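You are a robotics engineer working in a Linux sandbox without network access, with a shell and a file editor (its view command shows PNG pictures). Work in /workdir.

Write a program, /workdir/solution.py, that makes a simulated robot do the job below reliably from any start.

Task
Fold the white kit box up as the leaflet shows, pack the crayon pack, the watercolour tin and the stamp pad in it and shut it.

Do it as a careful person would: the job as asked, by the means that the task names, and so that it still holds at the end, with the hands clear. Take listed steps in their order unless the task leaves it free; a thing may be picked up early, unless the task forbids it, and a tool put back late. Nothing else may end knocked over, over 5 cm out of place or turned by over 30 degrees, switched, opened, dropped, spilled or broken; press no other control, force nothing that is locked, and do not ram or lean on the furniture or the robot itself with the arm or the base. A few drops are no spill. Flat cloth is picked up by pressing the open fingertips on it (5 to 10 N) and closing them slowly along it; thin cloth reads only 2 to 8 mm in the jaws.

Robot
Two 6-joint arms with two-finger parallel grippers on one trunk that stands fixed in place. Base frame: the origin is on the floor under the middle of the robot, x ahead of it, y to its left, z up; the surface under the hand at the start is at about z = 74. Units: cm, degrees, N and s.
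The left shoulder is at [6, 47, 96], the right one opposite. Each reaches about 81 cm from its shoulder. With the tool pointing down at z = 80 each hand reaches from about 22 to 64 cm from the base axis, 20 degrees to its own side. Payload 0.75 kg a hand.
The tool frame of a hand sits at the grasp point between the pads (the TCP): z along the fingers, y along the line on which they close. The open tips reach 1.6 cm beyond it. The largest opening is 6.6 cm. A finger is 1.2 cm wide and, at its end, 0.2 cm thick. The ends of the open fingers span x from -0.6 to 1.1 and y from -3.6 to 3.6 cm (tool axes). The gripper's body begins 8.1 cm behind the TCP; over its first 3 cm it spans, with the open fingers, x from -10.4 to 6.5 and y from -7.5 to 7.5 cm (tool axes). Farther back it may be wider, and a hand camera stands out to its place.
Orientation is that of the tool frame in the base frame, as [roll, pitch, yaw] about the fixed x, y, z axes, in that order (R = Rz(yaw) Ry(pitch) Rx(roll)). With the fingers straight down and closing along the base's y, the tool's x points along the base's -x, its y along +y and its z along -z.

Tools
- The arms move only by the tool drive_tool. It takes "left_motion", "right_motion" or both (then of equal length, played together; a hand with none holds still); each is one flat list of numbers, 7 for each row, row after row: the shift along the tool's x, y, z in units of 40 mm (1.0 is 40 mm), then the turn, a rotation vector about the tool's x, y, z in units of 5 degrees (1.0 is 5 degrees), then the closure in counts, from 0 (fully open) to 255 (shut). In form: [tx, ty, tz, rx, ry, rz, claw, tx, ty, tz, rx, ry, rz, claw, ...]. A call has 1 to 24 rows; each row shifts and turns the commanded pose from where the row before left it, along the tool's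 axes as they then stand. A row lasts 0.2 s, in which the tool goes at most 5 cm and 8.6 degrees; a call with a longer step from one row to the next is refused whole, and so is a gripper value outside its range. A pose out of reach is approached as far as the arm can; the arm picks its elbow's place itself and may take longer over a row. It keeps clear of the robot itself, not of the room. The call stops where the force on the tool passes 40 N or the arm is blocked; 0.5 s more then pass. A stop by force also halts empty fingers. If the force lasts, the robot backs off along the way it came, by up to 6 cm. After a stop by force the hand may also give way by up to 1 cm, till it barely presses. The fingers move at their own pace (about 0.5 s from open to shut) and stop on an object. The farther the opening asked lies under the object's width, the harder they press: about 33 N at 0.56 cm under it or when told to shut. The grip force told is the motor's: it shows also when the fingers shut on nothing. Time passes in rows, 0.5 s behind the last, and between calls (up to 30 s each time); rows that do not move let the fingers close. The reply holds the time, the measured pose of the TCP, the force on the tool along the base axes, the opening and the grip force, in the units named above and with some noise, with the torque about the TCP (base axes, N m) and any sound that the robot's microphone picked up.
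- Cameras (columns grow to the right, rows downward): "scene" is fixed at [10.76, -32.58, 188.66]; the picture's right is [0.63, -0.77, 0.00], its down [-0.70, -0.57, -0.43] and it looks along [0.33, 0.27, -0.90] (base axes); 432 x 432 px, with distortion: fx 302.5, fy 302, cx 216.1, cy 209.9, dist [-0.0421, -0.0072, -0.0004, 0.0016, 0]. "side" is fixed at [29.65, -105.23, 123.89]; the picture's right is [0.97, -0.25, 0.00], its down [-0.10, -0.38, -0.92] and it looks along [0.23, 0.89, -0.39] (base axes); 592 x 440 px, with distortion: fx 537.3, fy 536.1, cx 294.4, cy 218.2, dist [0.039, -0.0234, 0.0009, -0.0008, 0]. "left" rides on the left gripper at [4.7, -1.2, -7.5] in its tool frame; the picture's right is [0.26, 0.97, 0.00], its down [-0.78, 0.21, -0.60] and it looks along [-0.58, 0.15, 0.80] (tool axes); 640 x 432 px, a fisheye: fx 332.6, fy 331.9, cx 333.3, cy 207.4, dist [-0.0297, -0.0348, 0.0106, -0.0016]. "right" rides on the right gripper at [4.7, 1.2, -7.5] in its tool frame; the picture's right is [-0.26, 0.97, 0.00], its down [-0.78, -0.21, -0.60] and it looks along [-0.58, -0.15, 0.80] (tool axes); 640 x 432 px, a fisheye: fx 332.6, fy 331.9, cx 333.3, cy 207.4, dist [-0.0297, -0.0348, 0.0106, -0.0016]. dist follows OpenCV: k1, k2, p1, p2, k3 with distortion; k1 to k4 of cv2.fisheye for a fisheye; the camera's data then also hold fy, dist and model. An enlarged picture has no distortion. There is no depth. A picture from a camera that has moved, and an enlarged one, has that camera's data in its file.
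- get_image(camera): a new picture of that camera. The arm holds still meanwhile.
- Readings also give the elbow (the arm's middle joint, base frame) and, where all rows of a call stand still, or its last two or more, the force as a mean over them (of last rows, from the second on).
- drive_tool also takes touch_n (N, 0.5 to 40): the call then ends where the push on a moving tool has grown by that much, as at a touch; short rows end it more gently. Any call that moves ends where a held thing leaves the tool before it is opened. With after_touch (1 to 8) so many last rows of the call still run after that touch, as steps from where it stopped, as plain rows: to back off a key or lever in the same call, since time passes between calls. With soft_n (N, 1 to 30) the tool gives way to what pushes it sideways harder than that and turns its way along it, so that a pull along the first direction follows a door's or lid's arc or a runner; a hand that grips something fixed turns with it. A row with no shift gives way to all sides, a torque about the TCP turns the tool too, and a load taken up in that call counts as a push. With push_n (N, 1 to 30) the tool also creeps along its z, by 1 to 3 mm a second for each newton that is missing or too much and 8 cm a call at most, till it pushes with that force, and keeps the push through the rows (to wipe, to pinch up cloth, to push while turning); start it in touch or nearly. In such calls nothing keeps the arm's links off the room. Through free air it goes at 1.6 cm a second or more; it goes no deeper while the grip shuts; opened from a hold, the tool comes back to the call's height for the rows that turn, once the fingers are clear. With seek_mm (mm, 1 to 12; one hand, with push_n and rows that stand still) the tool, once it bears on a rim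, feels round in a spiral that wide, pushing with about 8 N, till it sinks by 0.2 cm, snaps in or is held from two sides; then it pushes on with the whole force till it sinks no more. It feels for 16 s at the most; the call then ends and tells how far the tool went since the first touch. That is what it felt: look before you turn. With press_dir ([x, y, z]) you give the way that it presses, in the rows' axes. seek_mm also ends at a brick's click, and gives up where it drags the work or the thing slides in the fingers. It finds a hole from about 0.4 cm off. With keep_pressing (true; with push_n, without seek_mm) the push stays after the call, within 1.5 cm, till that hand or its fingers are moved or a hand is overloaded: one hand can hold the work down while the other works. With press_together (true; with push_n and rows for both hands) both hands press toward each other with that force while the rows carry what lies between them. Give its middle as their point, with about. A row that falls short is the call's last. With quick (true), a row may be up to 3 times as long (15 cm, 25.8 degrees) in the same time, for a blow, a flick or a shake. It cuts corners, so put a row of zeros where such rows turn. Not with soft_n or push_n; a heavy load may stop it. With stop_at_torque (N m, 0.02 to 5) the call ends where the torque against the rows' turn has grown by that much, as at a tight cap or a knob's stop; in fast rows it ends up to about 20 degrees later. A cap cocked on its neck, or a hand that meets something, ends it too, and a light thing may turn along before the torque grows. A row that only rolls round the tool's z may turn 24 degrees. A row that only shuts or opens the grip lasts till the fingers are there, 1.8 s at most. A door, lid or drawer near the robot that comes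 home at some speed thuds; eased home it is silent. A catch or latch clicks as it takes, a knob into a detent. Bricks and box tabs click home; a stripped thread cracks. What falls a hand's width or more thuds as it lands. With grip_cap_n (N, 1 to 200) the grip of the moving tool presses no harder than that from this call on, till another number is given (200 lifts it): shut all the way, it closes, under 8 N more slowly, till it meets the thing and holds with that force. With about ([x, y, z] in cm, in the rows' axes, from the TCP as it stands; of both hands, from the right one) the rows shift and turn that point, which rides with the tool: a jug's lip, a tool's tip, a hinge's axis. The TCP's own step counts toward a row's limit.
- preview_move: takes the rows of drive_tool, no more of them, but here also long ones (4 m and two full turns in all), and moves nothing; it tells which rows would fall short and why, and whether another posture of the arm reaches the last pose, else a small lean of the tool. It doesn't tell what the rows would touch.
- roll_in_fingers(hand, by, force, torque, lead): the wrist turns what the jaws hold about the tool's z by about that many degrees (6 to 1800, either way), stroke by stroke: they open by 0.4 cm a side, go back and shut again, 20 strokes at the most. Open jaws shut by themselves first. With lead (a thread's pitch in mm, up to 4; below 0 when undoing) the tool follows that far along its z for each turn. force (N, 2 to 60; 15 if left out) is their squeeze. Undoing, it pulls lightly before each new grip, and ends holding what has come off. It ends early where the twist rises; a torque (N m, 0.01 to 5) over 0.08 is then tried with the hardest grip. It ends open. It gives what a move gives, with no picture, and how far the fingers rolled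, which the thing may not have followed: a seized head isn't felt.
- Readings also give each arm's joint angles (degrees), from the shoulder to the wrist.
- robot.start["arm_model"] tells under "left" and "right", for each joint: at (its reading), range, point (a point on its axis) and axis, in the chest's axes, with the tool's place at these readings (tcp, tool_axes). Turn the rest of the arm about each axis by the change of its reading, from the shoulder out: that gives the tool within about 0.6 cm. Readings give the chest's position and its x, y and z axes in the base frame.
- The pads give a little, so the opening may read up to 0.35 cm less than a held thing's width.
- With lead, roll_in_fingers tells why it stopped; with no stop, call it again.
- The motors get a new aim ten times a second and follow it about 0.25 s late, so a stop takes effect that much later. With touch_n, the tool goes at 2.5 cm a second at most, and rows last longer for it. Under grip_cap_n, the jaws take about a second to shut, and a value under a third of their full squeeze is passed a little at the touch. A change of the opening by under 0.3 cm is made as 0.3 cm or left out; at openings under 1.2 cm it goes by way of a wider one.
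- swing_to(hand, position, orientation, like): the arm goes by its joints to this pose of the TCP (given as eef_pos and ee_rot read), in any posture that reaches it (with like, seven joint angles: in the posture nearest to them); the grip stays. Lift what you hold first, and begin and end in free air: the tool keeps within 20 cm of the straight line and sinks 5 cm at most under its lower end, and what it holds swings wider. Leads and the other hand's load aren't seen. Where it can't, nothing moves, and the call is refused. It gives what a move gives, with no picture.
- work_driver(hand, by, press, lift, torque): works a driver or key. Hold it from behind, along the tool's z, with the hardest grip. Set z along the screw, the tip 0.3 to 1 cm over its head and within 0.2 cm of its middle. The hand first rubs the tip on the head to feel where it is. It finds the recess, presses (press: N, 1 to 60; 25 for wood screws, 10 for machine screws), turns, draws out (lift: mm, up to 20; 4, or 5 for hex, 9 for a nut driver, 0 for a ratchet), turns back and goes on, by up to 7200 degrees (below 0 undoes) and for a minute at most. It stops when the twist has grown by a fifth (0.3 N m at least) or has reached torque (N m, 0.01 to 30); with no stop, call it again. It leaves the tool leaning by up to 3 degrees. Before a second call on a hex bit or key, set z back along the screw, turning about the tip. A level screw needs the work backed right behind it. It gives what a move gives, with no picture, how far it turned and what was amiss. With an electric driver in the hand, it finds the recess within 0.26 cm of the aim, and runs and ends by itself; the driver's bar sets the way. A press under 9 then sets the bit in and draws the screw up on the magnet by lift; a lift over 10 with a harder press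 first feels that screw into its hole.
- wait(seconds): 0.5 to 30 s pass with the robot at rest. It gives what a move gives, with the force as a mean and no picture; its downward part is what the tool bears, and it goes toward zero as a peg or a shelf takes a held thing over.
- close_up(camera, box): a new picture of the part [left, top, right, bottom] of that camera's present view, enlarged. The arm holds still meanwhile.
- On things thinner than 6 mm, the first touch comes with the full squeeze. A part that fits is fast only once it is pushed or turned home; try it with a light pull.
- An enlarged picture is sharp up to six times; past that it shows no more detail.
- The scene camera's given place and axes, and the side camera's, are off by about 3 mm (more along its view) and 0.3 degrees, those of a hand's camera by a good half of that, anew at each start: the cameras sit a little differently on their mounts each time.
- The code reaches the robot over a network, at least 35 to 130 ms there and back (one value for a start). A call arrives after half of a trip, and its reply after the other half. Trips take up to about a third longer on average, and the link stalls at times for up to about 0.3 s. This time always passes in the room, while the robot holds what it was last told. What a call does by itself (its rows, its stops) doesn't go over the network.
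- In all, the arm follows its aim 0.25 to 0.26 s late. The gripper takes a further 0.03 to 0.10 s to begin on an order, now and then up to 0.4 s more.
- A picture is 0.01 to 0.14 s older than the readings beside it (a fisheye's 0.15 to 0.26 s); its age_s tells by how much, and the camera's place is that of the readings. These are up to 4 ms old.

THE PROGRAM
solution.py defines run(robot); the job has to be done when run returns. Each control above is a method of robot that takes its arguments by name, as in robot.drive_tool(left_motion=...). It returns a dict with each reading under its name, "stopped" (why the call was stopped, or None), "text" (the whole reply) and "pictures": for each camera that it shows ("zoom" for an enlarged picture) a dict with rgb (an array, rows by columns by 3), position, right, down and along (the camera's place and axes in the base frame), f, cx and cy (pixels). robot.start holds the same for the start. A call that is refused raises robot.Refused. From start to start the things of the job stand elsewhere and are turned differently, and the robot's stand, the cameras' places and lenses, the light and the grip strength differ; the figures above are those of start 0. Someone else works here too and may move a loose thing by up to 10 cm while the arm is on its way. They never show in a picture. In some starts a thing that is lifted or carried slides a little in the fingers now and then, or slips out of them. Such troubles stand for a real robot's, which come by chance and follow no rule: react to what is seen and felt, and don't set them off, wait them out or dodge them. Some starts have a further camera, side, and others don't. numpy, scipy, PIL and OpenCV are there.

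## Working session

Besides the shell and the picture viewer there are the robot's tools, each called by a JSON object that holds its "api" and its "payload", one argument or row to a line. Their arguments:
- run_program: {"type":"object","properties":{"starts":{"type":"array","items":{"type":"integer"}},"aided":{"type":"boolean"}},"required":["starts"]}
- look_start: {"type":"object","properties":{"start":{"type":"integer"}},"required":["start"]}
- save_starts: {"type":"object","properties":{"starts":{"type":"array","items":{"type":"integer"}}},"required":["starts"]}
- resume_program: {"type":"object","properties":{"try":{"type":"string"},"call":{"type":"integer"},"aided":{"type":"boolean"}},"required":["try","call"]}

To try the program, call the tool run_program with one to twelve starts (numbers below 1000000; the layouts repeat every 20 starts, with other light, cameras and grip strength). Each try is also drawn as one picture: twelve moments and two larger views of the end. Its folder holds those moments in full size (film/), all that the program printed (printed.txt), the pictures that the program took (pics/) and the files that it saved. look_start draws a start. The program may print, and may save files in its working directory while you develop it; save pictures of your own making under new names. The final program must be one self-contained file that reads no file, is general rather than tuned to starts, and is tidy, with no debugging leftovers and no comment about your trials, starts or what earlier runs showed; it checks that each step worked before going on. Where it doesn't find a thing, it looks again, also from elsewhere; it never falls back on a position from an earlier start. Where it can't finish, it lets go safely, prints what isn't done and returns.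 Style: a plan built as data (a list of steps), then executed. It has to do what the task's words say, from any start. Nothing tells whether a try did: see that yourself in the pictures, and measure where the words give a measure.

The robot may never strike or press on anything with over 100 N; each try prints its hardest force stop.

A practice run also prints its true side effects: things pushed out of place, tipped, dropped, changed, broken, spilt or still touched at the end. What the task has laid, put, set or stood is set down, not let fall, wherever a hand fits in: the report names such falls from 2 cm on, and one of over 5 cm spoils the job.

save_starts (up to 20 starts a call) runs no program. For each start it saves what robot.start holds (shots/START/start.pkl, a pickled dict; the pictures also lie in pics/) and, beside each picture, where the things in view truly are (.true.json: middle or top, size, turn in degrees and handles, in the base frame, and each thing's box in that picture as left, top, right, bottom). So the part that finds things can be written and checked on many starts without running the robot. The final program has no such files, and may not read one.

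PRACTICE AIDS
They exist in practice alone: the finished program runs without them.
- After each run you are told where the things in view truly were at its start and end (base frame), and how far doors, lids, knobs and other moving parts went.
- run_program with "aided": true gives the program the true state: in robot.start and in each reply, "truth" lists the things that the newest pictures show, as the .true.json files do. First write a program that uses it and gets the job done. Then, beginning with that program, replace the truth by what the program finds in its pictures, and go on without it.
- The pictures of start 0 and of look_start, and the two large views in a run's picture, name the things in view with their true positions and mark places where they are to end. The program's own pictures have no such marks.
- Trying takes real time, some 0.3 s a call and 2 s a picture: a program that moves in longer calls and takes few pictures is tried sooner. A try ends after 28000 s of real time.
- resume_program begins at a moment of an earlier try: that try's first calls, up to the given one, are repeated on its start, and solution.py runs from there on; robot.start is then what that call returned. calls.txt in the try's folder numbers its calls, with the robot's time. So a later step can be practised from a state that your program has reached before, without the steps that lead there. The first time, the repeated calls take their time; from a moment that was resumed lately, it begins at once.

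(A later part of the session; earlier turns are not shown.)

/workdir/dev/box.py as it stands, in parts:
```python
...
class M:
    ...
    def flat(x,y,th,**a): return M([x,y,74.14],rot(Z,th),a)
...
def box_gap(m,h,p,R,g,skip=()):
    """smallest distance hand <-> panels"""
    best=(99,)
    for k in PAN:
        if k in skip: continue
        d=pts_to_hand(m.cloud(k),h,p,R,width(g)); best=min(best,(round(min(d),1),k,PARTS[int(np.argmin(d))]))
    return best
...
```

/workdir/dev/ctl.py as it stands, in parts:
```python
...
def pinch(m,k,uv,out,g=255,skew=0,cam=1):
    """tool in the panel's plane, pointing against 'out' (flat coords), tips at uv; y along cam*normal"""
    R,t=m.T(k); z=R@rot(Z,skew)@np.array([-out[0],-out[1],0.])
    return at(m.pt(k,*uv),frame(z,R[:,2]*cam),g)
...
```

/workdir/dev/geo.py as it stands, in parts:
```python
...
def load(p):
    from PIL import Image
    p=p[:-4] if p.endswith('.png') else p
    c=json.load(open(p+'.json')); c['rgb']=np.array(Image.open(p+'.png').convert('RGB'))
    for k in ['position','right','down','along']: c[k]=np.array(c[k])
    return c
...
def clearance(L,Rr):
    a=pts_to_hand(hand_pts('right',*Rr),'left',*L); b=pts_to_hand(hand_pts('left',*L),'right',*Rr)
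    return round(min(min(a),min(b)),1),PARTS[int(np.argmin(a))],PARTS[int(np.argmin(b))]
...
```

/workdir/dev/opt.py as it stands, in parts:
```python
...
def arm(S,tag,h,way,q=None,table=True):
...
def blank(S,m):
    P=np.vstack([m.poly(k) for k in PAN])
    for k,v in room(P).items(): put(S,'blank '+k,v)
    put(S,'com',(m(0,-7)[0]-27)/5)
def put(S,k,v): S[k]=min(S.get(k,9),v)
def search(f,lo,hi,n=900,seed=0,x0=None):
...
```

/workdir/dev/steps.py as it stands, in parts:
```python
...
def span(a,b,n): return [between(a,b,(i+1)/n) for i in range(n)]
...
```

```bash
cd /workdir; cat dev/steps.py; cat dev/opt.py; cat tmp/t3.py; cat dev/dry.py; cat o.sh v.sh m.sh
```

```text
from ctl import *
def tilt(G,s,psi,u=14.0): return G.moved(rot(G.d(0,1,0),-s*psi),G(-u*s,0))
def place(m,x,y,th,dz=0,**a): g=M.flat(x,y,th,**{**m.a,**a}); g.o[2]+=dz; return g
def between(a,b,f):
    R=Rot.from_rotvec(Rot.from_matrix(b.B@a.B.T).as_rotvec()*f).as_matrix()
    return M(a.o+(b.o-a.o)*f,R@a.B,{k:a.a.get(k,0)+(b.a.get(k,0)-a.a.get(k,0))*f for k in {*a.a,*b.a}})
def span(a,b,n): return [between(a,b,(i+1)/n) for i in range(n)]
PARK={'left':at([32,24,96],aim(-70,65,-90),0),'right':at([30,-30,96],aim(30,60,-90),0)}
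def let_go(c,h,m=None,g=110,d=6,park=True):
    grip(c,h,g); back(c,h,d)
    if park: travel(c,h,PARK[h],m)
def take(c,h,m,k,uv,out,skew=0,cam=-1,g=60,d=6.0):
    p,R,_=pinch(m,k,uv,out,g,skew,cam)
    travel(c,h,(p-R[:,2]*d,R,g),m); shift(c,h,p-R[:,2]*d-c.meas(h)[0]); c.image(h)
    e=c.cmd[h][0]-(p-R[:,2]*d); c.go(**{h:[(p+e,R,g)]},v=2)
    e=p-c.meas(h)[0]
    if np.abs(e).max()>0.3: shift(c,h,e)
    grip(c,h,255)
def prebend(c,m):
    G=place(m,41,-6,10,0.3,front=0,top=55,inner=55,back=0,lid=0,flap=0)
    m=carry(c,'left',m,span(m,G.w(top=35,inner=35),2)+[G],k='inner',v=2,w=6)
    c.wait(3); m=c.look('prebent',m); where(c,'left',m,'inner'); c.zoom('side',m(0,12,3),12)
    m=carry(c,'left',m,[place(m,41,-6,10,top=35,inner=35)],k='inner',v=2,w=6)
    let_go(c,'left',park=False); return c.look('rest',m.w(top=30,inner=30))
def wall(c,m,k,G,psi,skew,fold,end):
    s=1 if k=='F' else -1
    take(c,'left',m,'inner',(6*s,15.7),(0,1)); m=c.look('handle',m); where(c,'left',m,'inner')
    G=place(m,*G)
    m=carry(c,'left',m,[tilt(between(m,G,f),s,psi*f) for f in(0.25,0.5,0.75,1)],k='inner',v=2.5,w=6)
    m=c.look('tilted',m); where(c,'left',m,'inner'); c.zoom('scene',m(0,0),26)
    take(c,'right',m,k,(11*s,-1),(s,0),skew,g=0,d=6.5); m=c.look('both',m); where(c,'right',m,k)
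    let_go(c,'left',m); m=c.look('right only',m)
    E=place(m,*fold,0.3)
    m=carry(c,'right',m,[tilt(between(G,E,f),s,psi*(1-f),9.4+4*(s>0)).w(**{k:90*f**0.8}) for f in np.linspace(0,1,9)[1:]],k=k,v=2.5,w=6)
    m=c.look('90',m); where(c,'right',m,k)
    m=carry(c,'right',m,span(m,E.w(**{k:140}),4),k=k,v=2.5,w=6)
    c.wait(3); m=c.look('140',m); where(c,'right',m,k); c.zoom('side',m(0,0,3),15)
    m=carry(c,'right',m,span(m,E.w(**{k:90}),3)+span(E.w(**{k:90}),place(m,*end,0.2,**{k:84}),2),k=k,v=2.5,w=6)
    let_go(c,'right',m); m=c.look('rest',m); c.zoom('scene',m(0,0),26); return m
def near(c,m): return wall(c,m,'N',(41,-6,10),38,5,(39,-17,0),(40.5,-13,10))
def far(c,m): return wall(c,m,'F',(40.5,-13,10),68,-17,(34.5,-20,30),(36,-4,20))
def ear(m,k,g,cam,skew=0,d=0):
    s=1 if k[0]=='F' else -1; t=1 if k[1]=='f' else -1
    p,R,g=pinch(m,k,(12.3*s,11.6*t),(s,0),g,skew*s*t,cam); return p-R[:,2]*d,R,g
def carry2(c,ks,m0,ms,**kw):
    """both hands carry their panels through the states ms, in step"""
    H={h:((c.cmd[h][0]-m0.T(k)[1])@m0.T(k)[0],m0.T(k)[0].T@c.cmd[h][1]) for h,k in ks.items()}
    c.go(**{h:[(m.T(k)[1]+m.T(k)[0]@H[h][0],m.T(k)[0]@H[h][1]) for m in ms] for h,k in ks.items()},v=4.9,w=8.5,**kw); return ms[-1]
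def ears(c,m,spec,G,end,top=140):
    ks={h:s[0] for h,s in spec.items()}; G=place(m,*G)
    for h,(k,cam,skew) in spec.items():
        q=branch(h,[ear(x,k,0,cam,skew) for x in [m]+span(m,G.w(**{k:top}),8)])
        T=ear(m,k,60,cam,skew,6); travel(c,h,T,m,q); shift(c,h,T[0]-c.meas(h)[0]); c.image(h)
    both(c,{h:(c.cmd[h][0]+c.cmd[h][1][:,2]*6,c.cmd[h][1]) for h in spec},v=2)
    both(c,{h:(c.cmd[h][0]+ear(m,k,60,cam,skew)[0]-c.meas(h)[0],c.cmd[h][1]) for h,(k,cam,skew) in spec.items()})
    both(c,{h:(*c.cmd[h],255) for h in spec},n=3); m1=c.look('ears held',m)
    for h in ks: where(c,h,m1,ks[h])
    A=lambda a:{k:a for k in ks.values()}
    m=carry2(c,ks,m,span(m,G.w(**A(top)),24)); c.wait(3); m1=c.look('ears over',m); c.zoom('scene',m(0,0),22); c.zoom('side',m(0,0,3),15)
    for h in ks: where(c,h,m1,ks[h])
    m=carry2(c,ks,m,span(m,G.w(**A(84)),9)+span(G.w(**A(84)),place(m,*end,**A(84)),9))
    both(c,{h:(*c.cmd[h],150) for h in spec},n=3)
    both(c,{h:(c.cmd[h][0]-c.cmd[h][1][:,2]*6,c.cmd[h][1]) for h in spec})
    for h in ks: travel(c,h,PARK[h],m)
    m=c.look('rest',m); c.zoom('scene',m(0,0),22); return m
def ears1(c,m): return ears(c,m,{'left':('Ff',-1,10),'right':('Nb',1,0)},(35,1,26),(35.5,1.5,-16))
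def ears2(c,m): return ears(c,m,{'left':('Nf',-1,-5),'right':('Fb',1,5)},(36.5,-7.4,-21),(38,-6,0))
def hold(c,m,uv=(0,-3)):
    R=aim(m.th+75,64,180); P=m(*uv,0.15)
    travel(c,'right',at(P+Z*9,R,255),m); press(c,{'right':(P,R,TIP)},lag=1.25); c.show('right')
def straddle(m,e,w,v,z,u=0):
    zt=m.d(0,-np.cos(np.radians(e)),-np.sin(np.radians(e))); n=m.d(0,-np.sin(np.radians(e)),np.cos(np.radians(e)))
    return at(m(u,v,z)+n*w/2,frame(zt,-n),255*(1-w/6.6))
def front(c,m):
    hold(c,m); m=c.look('held',m)
    take(c,'left',m,'inner',(0,16),(0,1)); m1=c.look('handle',m); where(c,'left',m1,'inner')
    m=carry(c,'left',m,span(m,m.w(front=45,inner=45),4),k='inner',v=2,w=6); c.look('45',m)
    m=carry(c,'left',m,span(m,m.w(front=88,inner=15),4),k='inner',v=2,w=6); c.wait(2); m1=c.look('88',m); where(c,'left',m1,'inner'); c.zoom('side',m(0,8,4),10)
    let_go(c,'left',park=False,d=5); m=c.look('rest',m.w(front=52,inner=40)); c.zoom('side',m(0,8,4),10); return m
def roll0(c,m):
    T=straddle(m,40,6.6,17,3.2); travel(c,'left',T,m); shift(c,'left',T[0]-c.meas('left')[0]); e=c.cmd['left'][0]-T[0]
    for a in[(40,6.6,12,3.2),(40,6.6,9.3,3.2),(65,5,9.2,3.1),(90,3.4,9,2.6),(90,2,8.7,2)]:
        p,R,g=straddle(m,*a); c.go(left=[(p+e,R,g)],v=1.5,w=5); m1=c.look(str(a),m); where(c,'left',m1,'base'); c.zoom('side',m(0,8,4),10)
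    lift(c,['right'],10); grip(c,'left',255); m=c.look('squeezed',m); c.zoom('side',m(0,8,4),10)
    let_go(c,'left',park=False,g=120); m=c.look('rest',m);  c.zoom('side',m(0,8,4),10); return m
def slide(c,m,G,h='right',k='N',cam=-1):
    s=1 if k=='F' else -1
    take(c,h,m,k,(12*s,0),(s,0),cam=cam)
    m=carry(c,h,m,span(m,place(m,*G,0.1),6),k=k,v=2.5,w=6); let_go(c,h,m,park=False); return c.look('slid',m)
def ramp(*keys,n=6): return [tuple(np.array(a)+(np.array(b)-np.array(a))*(i+1)/n) for a,b in zip(keys,keys[1:]) for i in range(n)]
def upright(c,m,k='N',v=-3,skew=25,cam=-1,a=94):
    s=1 if k=='F' else -1
    take(c,'right',m,k,(11.6*s,v),(s,0),skew,cam); m1=c.look('wall held',m); where(c,'right',m1,k)
    carry(c,'right',m,[m.w(**{k:a})],k=k,v=1.5,w=5); m=c.look('upright',m.w(**{k:90})); where(c,'right',m,k); return m
def roll1(c,m,u=-2):
    T=straddle(m,40,6.6,17,3.0,u); travel(c,'left',T,m); shift(c,'left',T[0]-c.meas('left')[0]); e=c.cmd['left'][0]-T[0]
    for a in[(40,6.6,9.5,3.0),(40,6.6,7.9,3.0),(55,5.5,7.9,3.0),(70,4.6,7.9,2.8),(90,3.4,8.0,2.4),(90,2,8.1,1.8)]:
        p,R,g=straddle(m,*a,u)
        ok=c.go(left=[(p+e,R,g)],v=1.5,w=5); m1=c.look(str(a),m); where(c,'left',m1,'base'); c.zoom('side',m(0,8,4),10)
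        if not ok and 'held thing' not in c.r['stopped']: return
    grip(c,'right',110); grip(c,'left',255); m=c.look('squeezed',m); c.zoom('side',m(0,8,4),10); c.image('right')
    let_go(c,'left',park=False,g=120); m=c.look('rest',m);  c.zoom('side',m(0,8,4),10); return m
def finger(m,e,w,v,z,u=0):
    n=np.array([np.sin(np.radians(e)),-np.cos(np.radians(e))])*w; return straddle(m,e,w,v+n[0],z+n[1],u)
def roll(c,m,dv=0,dz=0,pics=True):
    T=finger(m,40,6.6,13.5+dv,7.8+dz); travel(c,'left',T,m); shift(c,'left',T[0]-c.meas('left')[0]); e=c.cmd['left'][0]-T[0]
    for E,w,v,z in[(40,6.6,6.05,7.5),(45,5.2,5.6,6.05),(52,4.3,5.7,4.85),(62,3.3,6,3.6),(75,2.1,6.55,2.5)]:
        p,R,g=finger(m,E,w,v+dv,z+dz)
        ok=c.go(left=[(p+e,R,g)],v=1.5,w=5); m1=c.look(str(E),m); t=m1.loc(c.tip('left')+c.meas('left')[1][:,1]*np.array([[-.5],[.5]])*c.r['left_width']); print('   B,A',np.round(t[:,1:],1).ravel(),c.r['left_force'])
        if pics: c.image('right')
        if not ok: return
    shift(c,'right',[0,-3,5]); grip(c,'left',255); m=c.look('squeezed',m); print(c.r['text'][-200:]); c.zoom('side',m(0,8,4),10)
    let_go(c,'left',park=False,g=120); m=c.look('rest',m);  c.zoom('side',m(0,8,4),10); return m
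def roll(c,m,dv=0,dz=0,path=None):
    T=finger(m,55,6.6,14+dv,7.7+dz); travel(c,'left',T,m); shift(c,'left',T[0]-c.meas('left')[0]); e=c.cmd['left'][0]-T[0]
    for E,w,v,z in path:
        p,R,g=finger(m,E,w,v+dv,z+dz)
        ok=c.go(left=[(p+e,R,g)],v=1.2,w=5); e=np.clip(c.cmd['left'][0]-c.meas('left')[0],-1,1)
        m1=c.look('',m); t=m1.loc(c.tip('left')+c.meas('left')[1][:,1]*np.array([[-.5],[.5]])*c.r['left_width']); print('   aim',v+dv,z+dz,'B,A',np.round(t[:,1:],1).ravel(),c.r['left_force'])
        if not ok: return
    shift(c,'right',[0,-3,5]); p,R,g=finger(m,82,0.8,7.4+dv,2+dz); c.go(left=[(p+e,R,g)],v=0.8,w=3); c.look('near',m)
    grip(c,'left',255); m=c.look('squeezed',m); c.zoom('side',m(0,8,4),10)
    let_go(c,'left',park=False,g=120); m=c.look('rest',m);  c.zoom('side',m(0,8,4),10); return m
PATH=[(55,6.6,7,7.7),(55,6.6,5,7.7),(58,6.6,4.5,6.9),(60,6.6,4.3,6.1),(64,6.6,4.7,4.6),(75,4.5,6,3)]
def fake(c): return type(c.robot).__name__=='Fake'
def ang(c,tag,exp=None,keys=('front','top','inner','N','F','Nf','Ff')):
    if fake(c): return exp or c.look()
    c.image('scene'); m=from_truth(c.truth,c.fresh); print(f'[{c.n}] {tag}',np.round(m.o,1),round(m.th,1),' '.join(f'{k}={m.a[k]}' for k in keys)); return m
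def gaps(c,m,h,parts=(2,3,4,5)):
    p,R=c.cmd[h]; out=min((min(np.array(pts_to_hand(m.cloud(k),h,p,R,width(c.g[h])))[list(parts)]),k) for k in PAN)
    if out[0]<1: print('  CLOSE box',h,out)
import sys; sys.path.insert(0,'/workdir/dev')
from ctl import *
_V={}
def verts(h,g):
    k=(h,g>128)
    if k not in _V: _V[k]=hand_pts(h,np.zeros(3),np.eye(3),0 if g>128 else 6.6)[::3]
    return _V[k]
def bx(P,lo,hi): return np.maximum(np.array(lo)-P,P-np.array(hi)).max(1).min()
def room(P): return {'platform':bx(P,[-40,-70,81.5],[18,70,83.3])/2,'tub':bx(P,[64,-18,70],[90,20,85])/2.5,'leaflet':bx(P,[63,-60,70],[90,-17,98])/2.5,'goods':bx(P,[26,21,70],[66,42,76.5])/2}
def arm(S,tag,h,way,q=None,table=True):
    for p,R,g in way:
        q=ik(h,p,R,q)
        if q is None: put(S,tag+' reach',-(np.linalg.norm(p-R[:,2]*L3-SH[h])-60)/5); continue
        put(S,tag+' limit',np.minimum(q-LO,HI-q).min()/18); put(S,tag+' elbow',(q[2]-OFF)/45); put(S,tag+' wrist',abs(q[4])/20)
        P=verts(h,g)@R.T+p
        for k,v in room(P).items(): put(S,tag+' '+k,v)
        if table: put(S,tag+' table',0.5+bx(P,[24.3,-64,60],[110,55,74])/1.5)
    return q
def blank(S,m):
    P=np.vstack([m.poly(k) for k in PAN])
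    for k,v in room(P).items(): put(S,'blank '+k,v)
    put(S,'com',(m(0,-7)[0]-27)/5)
def put(S,k,v): S[k]=min(S.get(k,9),v)
def search(f,lo,hi,n=900,seed=0,x0=None):
    rng=np.random.default_rng(seed); lo=np.array(lo,float); hi=np.array(hi,float)
    def sc(x): v=np.array(list(f(x).values())); return -np.log(np.exp(-6*v).sum())/6
    pop=[lo+(hi-lo)*rng.random(len(lo)) for _ in range(n//4)]+([np.array(x0,float)] if x0 is not None else []); s=[sc(x) for x in pop]
    x=pop[int(np.argmax(s))]; b=max(s); sg=0.15
    for i in range(n):
        y=np.clip(x+(hi-lo)*sg*rng.standard_normal(len(lo))*(rng.random(len(lo))<0.5),lo,hi); t=sc(y)
        if t>b: x,b=y,t
        sg=0.15*(1-i/n)+0.01
    S=f(x); print(np.round(x,1),round(b,2),[(k,round(float(v),2)) for k,v in sorted(S.items(),key=lambda t:t[1])[:5]],flush=True); return x
def tilt(G,s,psi,u=14.0): return G.moved(rot(G.d(0,1,0),-s*psi),G(-u*s,0))
import sys; sys.path.insert(0,'/workdir/dev')
from opt import *
from steps import ear,span
def P(x,**a): return M.flat(*x,N=80,F=80,top=5,inner=50,**a)
def pair(S,tag,kl,kr,cl,cr,sl,sr,A,B,C):
    a=lambda v:{kl:v,kr:v}; ms=[P(A)]+span(P(A),P(B,**a(140)),8)+span(P(B,**a(140)),P(C,**a(84)),4)
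    for m in(ms[0],ms[8],ms[-1]): blank(S,m)
    L=[ear(ms[0],kl,0,cl,sl,6)]+[ear(m,kl,255,cl,sl) for m in ms]+[ear(ms[-1],kl,0,cl,sl,6)]
    R=[ear(ms[0],kr,0,cr,sr,6)]+[ear(m,kr,255,cr,sr) for m in ms]+[ear(ms[-1],kr,0,cr,sr,6)]
    arm(S,tag+'L','left',L); arm(S,tag+'R','right',R)
    for i in(5,7,9): put(S,tag+'hands',clearance((*L[i][:2],0),(*R[i][:2],0))[0]/2.5)
def f(x,c):
    S={}; A,B,C,D=x[0:3],x[3:6],x[6:9],x[9:12]
    pair(S,'1','Ff','Nb',c[0],c[1],x[12],x[13],A,B,C); pair(S,'2','Nf','Fb',c[2],c[3],x[14],x[15],C,D,D); return S
for c in eval(sys.argv[1]):
    print(c,end=' '); search(lambda x:f(x,c),[33,-10,-25]*4+[-25]*4,[44,2,30]*4+[25]*4,500,x0=[34.5,-3,25,34.5,-1,20,34.5,1,0,37,-6,-10,0,0,0,0])
"""offline dry run of solution.py: python3 dev/dry.py START | RUNDIR CALL"""
import sys,os,pickle,json,importlib.util
sys.path.insert(0,'/workdir/dev'); from ctl import *
class Fake:
    class Refused(Exception): pass
    def __init__(s):
        if len(sys.argv)>2:
            d=pickle.load(open(sys.argv[1]+'/log.pkl','rb')); e=[x for x in d['log'] if x['n']<=int(sys.argv[2])][-1]
            s.start=dict([x for x in d['log'] if x['n']<=int(sys.argv[2]) and 'left_eef_pos' in x['r']][-1]['r']); s.start['pictures']=d['cams']; s.cmd=dict(e['cmd']); s.start['truth']=[t for t in e['truth'].values() if t['name'].replace('white kit box ','') in e.get('fresh',e['truth'])]
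        else:
            s.start=pickle.load(open(f'/workdir/shots/{sys.argv[1]}/start.pkl','rb'))
            s.start['truth']=json.load(open(f'/workdir/shots/{sys.argv[1]}/pics/000_scene.true.json'))['things']
            s.cmd={h:(np.array(s.start[h+'_eef_pos']),rpy(s.start[h+'_ee_rot'])) for h in('left','right')}
        s.r={k:v for k,v in s.start.items() if k!='truth'}; s.r['text']=''; s.r['stopped']=None
    def drive_tool(s,**k):
        r=dict(s.r)
        for h in('left','right'):
            if h+'_motion' not in k: continue
            p,R=s.cmd[h]; q=np.array(r[h+'_joint angles'])[[0,1,3,4,5,6]]
            for row in np.reshape(k[h+'_motion'],(-1,7)):
                assert np.linalg.norm(row[:3])<=1.25 and np.linalg.norm(row[3:6])<=1.72,row
                p=p+R@row[:3]*4; R=R@Rot.from_rotvec(row[3:6]*5,degrees=True).as_matrix(); q=ik(h,p,R,q); g=row[6]
            s.cmd[h]=(p,R); low=hand_pts(h,p,R,width(g))[:,2].min(); up=max(0,74.2-low)
            r[h+'_eef_pos']=list(p+Z*up); r[h+'_ee_rot']=list(Rot.from_matrix(R).as_euler('xyz',degrees=True)); r[h+'_force']=[0,0,10*(up>0)]
            r[h+'_joint angles']=list(np.insert(q,2,0)); r[h+'_width']=width(g)
        s.r=r; return r
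    def close_up(s,**k): return {'pictures':{'zoom':None}}
    def get_image(s,camera): return {'pictures':{camera:None}}
    def wait(s,**k): return s.r
f=Fake(); spec=importlib.util.spec_from_file_location('sol','/workdir/solution.py'); m=importlib.util.module_from_spec(spec); spec.loader.exec_module(m)
os.chdir('/workdir/tmp'); m.run(f)
t=open('out.txt').read()
print(t if os.environ.get('V') else '\n'.join(l[:200] for l in t.split('\n') if re.search('CLOSE|Error|solution.py',l)) or 'dry ok')
#!/bin/bash
d=$(ls -d /workdir/runs/*/ | tail -1); echo $d; cat $d/out.txt
#!/bin/bash
# out.txt + montage of the newest run's non-scene pictures
cd /workdir; ./o.sh | cut -c1-220; rm -f tmp/a.png; d=$(ls -d runs/*/ | tail -1); python3 dev/mont.py ${1:-3} ${2:-440} $(ls $d/pics/*.png | grep -v -e /000_ -e scene | sed -n "${3:-1,\$}p")
#!/bin/bash
# montage of the newest run: m.sh cols width [sed range]
rm -f /workdir/tmp/a.png
d=$(ls -d /workdir/runs/*/ | tail -1)
python3 /workdir/dev/mont.py $1 $2 $(ls $d/pics/*.png | grep -v /000_ | sed -n "${3:-1,\$}p")
```

```bash
cd /workdir; cat runs/058_start4/solution.py; echo ------; cat runs/059_start4/solution.py; ls runs/059_start4 runs/059_start4/pics | head -40
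```

```text
import sys; sys.path.insert(0,'/workdir/dev')
from steps import *
def run(robot): runner(robot,main,('/workdir/runs/043_start4',182))
LOW=np.array([0.85,0,1.6])
def rep(c,h,m,off): print('     ',h,np.round(m.loc(c.tip(h,off)),1),'F',np.round(m.B.T@c.r[h+'_force']),'err',np.round(m.B.T@(c.meas(h)[0]-c.cmd[h][0]),1),c.r[h+'_width'])
def main(c):
    m=c.look('',M.flat(37.7,-0.1,15.8,N=78,F=78,top=5,inner=50,Nf=80,Nb=80,Ff=80,Fb=80,front=39))
    R=aim(m.th-100,40,0); d=3.0; u=6
    P=lambda f,t,i:m.w(front=f,top=t,inner=i).pt('inner',u,14.12+d,-0.135)
    T=at(P(39,5,50)+m.d(0,1.5,0),R,255,LOW); travel(c,'left',T,m); reach(c,'left',T); e=c.cmd['left'][0]-T[0]; rep(c,'left',m,LOW)
    c.go(left=[at(P(*a)+e,R,255,LOW) for a in[(50,6,58),(65,7,70),(75,8,87)]],v=1); m1=ang(c,'landed',m); rep(c,'left',m1,LOW)
    for i in range(6):
        shift(c,'left',m.d(0,0.3,-1.0 if i<3 else -0.5),v=0.5); c.wait(5); m1=ang(c,'down',m); rep(c,'left',m1,LOW)
        if m1.a['front']+m1.a['top']+m1.a['inner']>203: break
    m=m.w(front=87,top=12,inner=105,N=84,F=84,Nf=90,Ff=90)
    def S(w,v,z):
        Rr=rot(m.d(0,1,0),-7)@frame(-Z,m.d(0,-1,0)); return at(m(-5.2,v+w/2,z),Rr,255*(1-w/6.6))
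    lift(c,['right'],6); travel(c,'right',S(6,4.6,8),m); reach(c,'right',S(6,4.6,5.6)); rep(c,'right',m,TIP); c.image('right'); e=c.cmd['right'][0]-S(6,4.6,5.6)[0]
    for a in[(5.5,4.9,3.7),(4.2,5.7,2.7),(2.6,6.7,2.1)]:
        p,R_,g=S(*a); c.go(right=[(p+e,R_,g)],v=1); m1=ang(c,f'R {a}',m); rep(c,'right',m1,TIP); rep(c,'left',m1,LOW)
    grip(c,'right',255,grip_cap_n=12); c.wait(2); m1=ang(c,'sq',m); rep(c,'right',m1,TIP); rep(c,'left',m1,LOW)
------
import sys; sys.path.insert(0,'/workdir/dev')
from steps import *
def run(robot): runner(robot,main,('/workdir/runs/058_start4',224))
LOW=np.array([0.85,0,1.6])
def rep(c,h,m,off): print('     ',h,np.round(m.loc(c.tip(h,off)),1),'F',np.round(m.B.T@c.r[h+'_force']),'err',np.round(m.B.T@(c.meas(h)[0]-c.cmd[h][0]),1),c.r[h+'_width'])
def main(c):
    m=c.look('')
    grip(c,'right',255,grip_cap_n=200); c.wait(2); m1=ang(c,'sq',m); rep(c,'right',m1,TIP); rep(c,'left',m1,LOW)
    for i in range(4):
        grip(c,'right',200); c.wait(4); m1=ang(c,'eased',m); rep(c,'left',m1,LOW)
        grip(c,'right',255); c.wait(1); m1=ang(c,'sq',m); rep(c,'right',m1,TIP)
    c.image('left'); c.image('right')
    grip(c,'right',120); shift(c,'left',m.d(0,2,8)); shift(c,'right',m.d(0,0,8)); m=c.look('rest',m);  c.zoom('side',m(0,8,4),10)
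runs/059_start4:
calls.txt
film
film.png
log.pkl
out.txt
pics
printed.txt
solution.py

runs/059_start4/pics:
269_scene.json
269_scene.png
270_scene.json
270_scene.png
273_scene.json
273_scene.png
276_scene.json
276_scene.png
279_scene.json
279_scene.png
282_scene.json
282_scene.png
285_scene.json
285_scene.png
288_scene.json
288_scene.png
291_scene.json
291_scene.png
294_scene.json
294_scene.png
297_scene.json
297_scene.png
298_left.json
298_left.png
299_right.json
299_right.png
303_scene.json
303_scene.png
304_zoom.json
```

View /workdir/start0/pics/000_side.png

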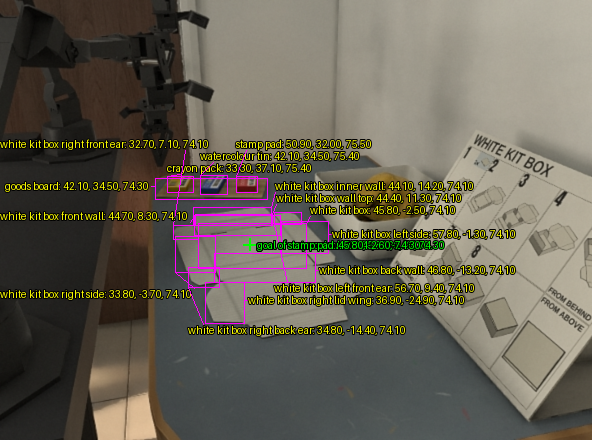

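```bash
cd /workdir; tail -8 runs/059_start4/calls.txt | cut -c1-150; tail -5 runs/059_start4/out.txt; ls runs/059_start4/pics | tail -4; ls runs/059_start4/film; python3 - <<'E'
import pickle
d=pickle.load(open('runs/059_start4/log.pkl','rb'))
e=d['log'][-1]
for k,t in e['truth'].items(): print(k,{a:b for a,b in t.items() if a not in('name','box')})
E
```

```text
252 398.0 s get_image
253 398.1 s get_image
254 398.3 s get_image
255 399.7 s drive_tool
256 401.2 s drive_tool
257 402.4 s drive_tool
258 402.6 s get_image
259 402.7 s close_up
[250] grip right 255 0.84 [-4.2, -8.8, 0.2]
[252] sq [38.3  0.9 74.5] 22.2 front=89.6 top=80.8 inner=99.7 N=88.8 F=88.8 Nf=89.6 Ff=89.6
      right [-5.3  7.8  1.4] F [-6. -6. -0.] err [0.1 0.2 0.5] 0.84
[255] grip right 120 3.43 [1.6, 1.2, 0.7]
[258] rest o [38.6  2.4 74.2] th 31 up [-0. -0.] front=90 top=81 inner=98 back=-0
303_scene.json
303_scene.png
304_zoom.json
304_zoom.png
00_276s.png
01_310s.png
02_331s.png
03_356s.png
04_356s.png
05_366s.png
06_369s.png
07_379s.png
08_385s.png
09_395s.png
10_398s.png
11_403s.png
white kit box {'centre': [38.6, 2.4, 74.2], 'size': [18.8, 16.3, 0.3], 'yaw': -149.0, 'tilt': 0, 'foot_top_z': [74.0, 74.3]}
crayon pack {'centre': [36.7, 34.2, 75.4], 'size': [9.6, 5.2, 1.6], 'yaw': -100.0, 'tilt': 0, 'foot_top_z': [74.6, 76.2]}
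inside {'top': [38.7, 2.3, 74.3], 'size': [16.1, 12.6], 'yaw': -149.0}
watercolour tin {'centre': [45.7, 32.1, 75.4], 'size': [11.2, 5.0, 1.7], 'yaw': -105.0, 'tilt': 0, 'foot_top_z': [74.6, 76.3]}
stamp pad {'centre': [54.6, 29.9, 75.5], 'size': [7.8, 5.2, 1.8], 'yaw': -99.0, 'tilt': 0, 'foot_top_z': [74.6, 76.4]}
right front ear {'centre': [29.0, 5.8, 76.9], 'handles': [[30.9, 7.0, 76.5]], 'moves': 'turns', 'axis': [0.02, 0.01, -1.0], 'pivot': [26.5, 4.3, 76.9], 'now': 89.6, 'shut_open': [90.0, 0.0]}
right side {'centre': [30.4, -2.4, 76.8], 'moves': 'turns', 'axis': [-0.51, 0.86, 0.0], 'pivot': [30.5, -2.4, 74.2], 'now': 88.8, 'shut_open': [90.0, 0.0]}
front wall {'centre': [34.4, 9.4, 76.8], 'moves': 'turns', 'axis': [0.86, 0.51, 0.0], 'pivot': [34.4, 9.4, 74.1], 'now': 89.5, 'shut_open': [90.0, 0.0]}
wall top {'centre': [34.6, 9.2, 79.5], 'moves': 'turns', 'axis': [0.86, 0.51, 0.0], 'pivot': [34.4, 9.5, 79.4], 'now': 80.8, 'shut_open': [90.0, 0.0]}
inner wall {'centre': [34.8, 8.8, 76.9], 'handles': [[34.8, 8.8, 75.1]], 'moves': 'turns', 'axis': [0.86, 0.51, 0.0], 'pivot': [34.7, 8.9, 79.6], 'now': 98.3, 'shut_open': [90.0, 0.0]}
right back ear {'centre': [37.1, -8.0, 76.9], 'handles': [[39.2, -7.1, 76.5]], 'moves': 'turns', 'axis': [-0.02, -0.01, 1.0], 'pivot': [34.4, -9.1, 76.9], 'now': 82.1, 'shut_open': [90.0, 0.0]}
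back wall {'centre': [44.1, -6.9, 74.2], 'moves': 'turns', 'axis': [-0.86, -0.51, 0.0], 'pivot': [42.7, -4.6, 74.2], 'now': -0.1, 'shut_open': [90.0, 0.0]}
left front ear {'centre': [40.2, 12.5, 76.9], 'handles': [[38.2, 11.3, 75.9]], 'moves': 'turns', 'axis': [0.02, 0.01, 1.0], 'pivot': [42.7, 13.9, 76.9], 'now': 89.6, 'shut_open': [90.0, 0.0]}
left side {'centre': [46.7, 7.2, 76.8], 'moves': 'turns', 'axis': [0.51, -0.86, 0.0], 'pivot': [46.7, 7.2, 74.2], 'now': 88.8, 'shut_open': [90.0, 0.0]}
goods board {'centre': [45.7, 32.1, 74.3], 'size': [15.0, 28.0, 0.6], 'yaw': -103.0, 'tilt': 0, 'foot_top_z': [74.0, 74.6]}
left back ear {'centre': [48.6, -1.5, 76.9], 'handles': [[46.9, -3.1, 75.9]], 'moves': 'turns', 'axis': [-0.02, -0.01, -1.0], 'pivot': [50.7, 0.5, 76.9], 'now': 77.5, 'shut_open': [90.0, 0.0]}
lid flap {'centre': [38.2, -36.8, 74.2], 'handles': [[38.2, -38.3, 74.2]], 'moves': 'turns', 'axis': [-1.0, 0.0, 0.0], 'pivot': [38.2, -34.6, 74.1], 'now': 0.7, 'shut_open': [90.0, 0.0]}
lid {'centre': [43.6, -20.3, 74.2], 'moves': 'turns', 'axis': [-0.96, -0.28, 0.0], 'pivot': [41.4, -12.9, 74.3], 'now': -0.1, 'shut_open': [90.0, 0.0]}
left lid wing {'centre': [49.1, -27.3, 74.2], 'handles': [[50.8, -28.5, 74.2]], 'moves': 'turns', 'axis': [0.0, -1.0, 0.0], 'pivot': [47.1, -27.0, 74.1], 'now': 0.4, 'shut_open': [90.0, 0.0]}
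right lid wing {'centre': [31.6, -22.7, 74.2], 'handles': [[30.3, -24.3, 74.2]], 'moves': 'turns', 'axis': [-0.24, 0.97, 0.0], 'pivot': [33.5, -21.9, 74.1], 'now': 1.4, 'shut_open': [90.0, 0.0]}
```

View /workdir/runs/059_start4/pics/304_zoom.png

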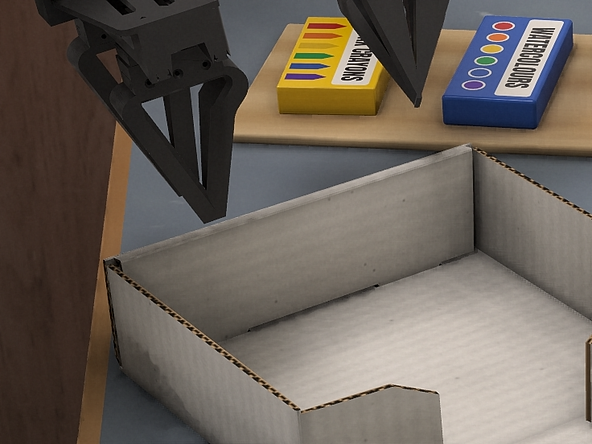

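```bash
cd /workdir; cat > tmp/t5.py <<'E'
import sys; sys.path.insert(0,'/workdir/dev')
from steps import *
base=dict(N=89,F=89,Nf=90,Ff=90,Nb=80,Fb=80,front=90,top=81,inner=98,back=53)
def maxfold(k,uv,out,skew,cam,**a):
    for ang in range(0,171,5):
        m=M.flat(40,0,0,**{**base,**a,k:ang}); p,R,g=pinch(m,k,uv,out,245,skew,cam)
        gp=box_gap(m,'right',p,R,245,skip=(k,))
        if gp[0]<0.15: return ang-5,gp[1:]
    return 170,''
print('wing N')
for flap in(0,70):
  for uv in((-11.8,-25),(-11.6,-22)):
    for cam in(1,-1):
      print(flap,uv,cam,[(sk,maxfold('Nw',uv,(-1,0),sk,cam,flap=flap)) for sk in(0,20,40,55,70)])
print('flap')
for w in(0,92):
  for uv in((-5.5,-31.5),(-3,-31.5)):
    for cam in(1,-1):
      print(w,uv,cam,[(sk,maxfold('flap',uv,(0,-1),sk,cam,Nw=w,Fw=w)) for sk in(0,-30,-45,-60,-75)])
m=M.flat(40,0,0); print(pinch(m,'Nw',(-11.8,-25),(-1,0),245,40,1)[1].round(2), pinch(m,'flap',(-5.5,-31.5),(0,-1),245,-45,1)[1].round(2))
E
python3 tmp/t5.py | sed "s/'//g"
```

```text
wing N
0 (-11.8, -25) 1 [(0, (145, (lid, body))), (20, (140, (flap, body))), (40, (135, (flap, body))), (55, (125, (flap, body))), (70, (120, (flap, f+)))]
0 (-11.8, -25) -1 [(0, (145, (lid, body))), (20, (140, (lid, body))), (40, (140, (flap, body))), (55, (130, (flap, body))), (70, (120, (flap, body)))]
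0 (-11.6, -22) 1 [(0, (145, (lid, body))), (20, (140, (flap, body))), (40, (135, (flap, body))), (55, (125, (flap, body))), (70, (105, (flap, body)))]
0 (-11.6, -22) -1 [(0, (145, (lid, body))), (20, (140, (lid, body))), (40, (135, (flap, body))), (55, (130, (flap, body))), (70, (120, (flap, body)))]
70 (-11.8, -25) 1 [(0, (145, (lid, body))), (20, (120, (flap, body))), (40, (90, (flap, f+))), (55, (75, (flap, f+))), (70, (65, (flap, f+)))]
70 (-11.8, -25) -1 [(0, (145, (lid, body))), (20, (130, (flap, body))), (40, (105, (flap, f-))), (55, (75, (flap, f-))), (70, (70, (flap, f-)))]
70 (-11.6, -22) 1 [(0, (145, (lid, body))), (20, (140, (flap, body))), (40, (105, (flap, body))), (55, (70, (flap, f+))), (70, (55, (flap, f+)))]
70 (-11.6, -22) -1 [(0, (145, (lid, body))), (20, (140, (lid, body))), (40, (125, (flap, body))), (55, (100, (flap, f-))), (70, (60, (flap, f-)))]
flap
0 (-5.5, -31.5) 1 [(0, (140, (Nb, body))), (-30, (140, (Nw, body))), (-45, (135, (Nw, body))), (-60, (125, (Nw, body))), (-75, (125, (Nw, f+)))]
0 (-5.5, -31.5) -1 [(0, (140, (Nb, body))), (-30, (135, (Nw, body))), (-45, (130, (Nw, body))), (-60, (125, (Nw, body))), (-75, (105, (Nw, f-)))]
0 (-3, -31.5) 1 [(0, (145, (lid, body))), (-30, (140, (lid, body))), (-45, (135, (Nw, body))), (-60, (125, (Nw, body))), (-75, (65, (Nw, cam)))]
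0 (-3, -31.5) -1 [(0, (140, (Nb, body))), (-30, (140, (lid, body))), (-45, (130, (Nw, body))), (-60, (120, (Nw, body))), (-75, (100, (Nw, body)))]
92 (-5.5, -31.5) 1 [(0, (140, (Nb, body))), (-30, (95, (Nw, f+))), (-45, (90, (Nw, f+))), (-60, (90, (Nw, f+))), (-75, (85, (Nw, f+)))]
92 (-5.5, -31.5) -1 [(0, (130, (Nw, f-))), (-30, (95, (Nw, f-))), (-45, (90, (Nw, f-))), (-60, (90, (Nw, f-))), (-75, (80, (Nw, f-)))]
92 (-3, -31.5) 1 [(0, (145, (lid, body))), (-30, (115, (Nw, f+))), (-45, (95, (Nw, f+))), (-60, (80, (Nw, f+))), (-75, (60, (Nw, f+)))]
92 (-3, -31.5) -1 [(0, (140, (Nb, body))), (-30, (110, (Nw, f-))), (-45, (85, (Nw, f-))), (-60, (80, (Nw, f-))), (-75, (55, (Nw, f-)))]
[[-0.64  0.    0.77]
 [ 0.77  0.    0.64]
 [ 0.    1.    0.  ]] [[-0.71  0.    0.71]
 [ 0.71  0.    0.71]
 [ 0.    1.    0.  ]]
```

```bash
cd /workdir; cat > tmp/t6.py <<'E'
import sys; sys.path.insert(0,'/workdir/dev')
from opt import *
from steps import span
base=dict(N=89,F=89,Nf=90,Ff=90,Nb=80,Fb=80,front=90,top=81,inner=98)
def P(x,T=50,**a): return M.flat(*x,**base,back=T,**a)
def bk(T,d): return T[0]-T[1][:,2]*d,T[1],0
def wing(m,k,sk,cam): s=1 if k=='Fw' else -1; return pinch(m,k,(11.5*s,-22.5),(s,0),255,-sk*s,cam*s)
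def flap(m,sk,cam): return pinch(m,'flap',(-5.5,-31.5),(0,-1),255,-sk,cam)
def f(x,cam,camf):
    S={}; A=x[0:3]; B=x[3:6]; C=x[6:9]; sk=x[9]; T=x[10]; skf=x[11]
    m0=P(A); ms=[m0]+span(m0,P(A,T,flap=120),4)+[P(A,T,flap=72)]
    R=[bk(flap(m0,skf,camf),6)]+[flap(m,skf,camf) for m in ms]+[bk(flap(ms[-1],skf,camf),6)]
    arm(S,'flap','right',R)
    w=[ms[-1]]+span(ms[-1],P(B,T,flap=72,Nw=120),4)+span(P(B,T,flap=72,Nw=120),P(C,T,flap=72,Nw=60,Fw=120),5)+span(P(C,T,flap=72,Nw=60,Fw=120),P(A,52,flap=72,Nw=68,Fw=68),2)
    R=[bk(wing(w[0],'Nw',sk,cam),6)]+[wing(m,'Nw',sk,cam) for m in w]+[bk(wing(w[-1],'Nw',sk,cam),5)]
    L=[bk(wing(m0,'Fw',sk,cam),6),wing(m0,'Fw',sk,cam)]+[wing(m,'Fw',sk,cam) for m in w]+[bk(wing(w[-1],'Fw',sk,cam),5)]
    arm(S,'R','right',R); arm(S,'L','left',L)
    for m in(m0,w[4],w[9]): blank(S,m)
    S['com']=9; put(S,'edge',(min(A[0],B[0],C[0])-29)/4)
    for i in(4,6,7,9): put(S,'hands',clearance((*wing(w[i],'Fw',sk,cam)[:2],0),(*wing(w[i],'Nw',sk,cam)[:2],0))[0]/4)
    return S
m=P((35,0,90)); print('big cam dir',-wing(m,'Nw',0,1)[1][:,0].round(2),-wing(m,'Fw',0,1)[1][:,0].round(2),wing(m,'Fw',20,1)[1][:,2].round(2),-flap(m,70,1)[1][:,0].round(2))
for c in eval(sys.argv[1]):
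    print(c,end=' '); search(lambda x:f(x,*c),[31,-12,60]*3+[0,45,45],[42,10,120]*3+[25,75,75],400,x0=[34,0,90,34,-6,100,34,6,80,10,60,70])
E
(python3 tmp/t6.py "[(1,1),(1,-1)]" & python3 tmp/t6.py "[(-1,1),(-1,-1)]"; wait)
```

```text
big cam dir [-0.64  0.   -0.77] [-0.64  0.   -0.77] [-0.22 -0.94 -0.26] [0.6  0.34 0.72]
(-1, 1) [ 31.9   8.2  77.3  31.9   2.9 119.8  40.7   6.6  82.    0.1  62.9  73.3] 0.32 [('L limit', 0.44), ('flap limit', 0.62), ('L wrist', 0.63), ('edge', 0.71), ('flap leaflet', 0.93)]
big cam dir [-0.64  0.   -0.77] [-0.64  0.   -0.77] [-0.22 -0.94 -0.26] [0.6  0.34 0.72]
(1, 1) [ 31.    0.4  79.5  35.6  -5.9 118.2  34.2   8.5  88.9  14.9  64.4  71.5] 0.24 [('L limit', 0.49), ('edge', 0.5), ('R wrist', 0.51), ('flap limit', 0.59), ('L goods', 0.64)]
(-1, -1) [ 32.    7.8  79.5  33.8   0.3 118.5  37.2   6.6  89.5   0.   56.6  75. ] 0.41 [('L limit', 0.57), ('L wrist', 0.63), ('edge', 0.76), ('R wrist', 0.8), ('R limit', 0.92)]
(1, -1) [ 31.   -4.9 101.7  31.1   2.8  78.7  33.8   4.8  82.   16.8  55.6  73.9] -0.27 [('flap reach', -0.22), ('flap leaflet', 0.07), ('R wrist', 0.16), ('R leaflet', 0.37), ('R limit', 0.43)]
```

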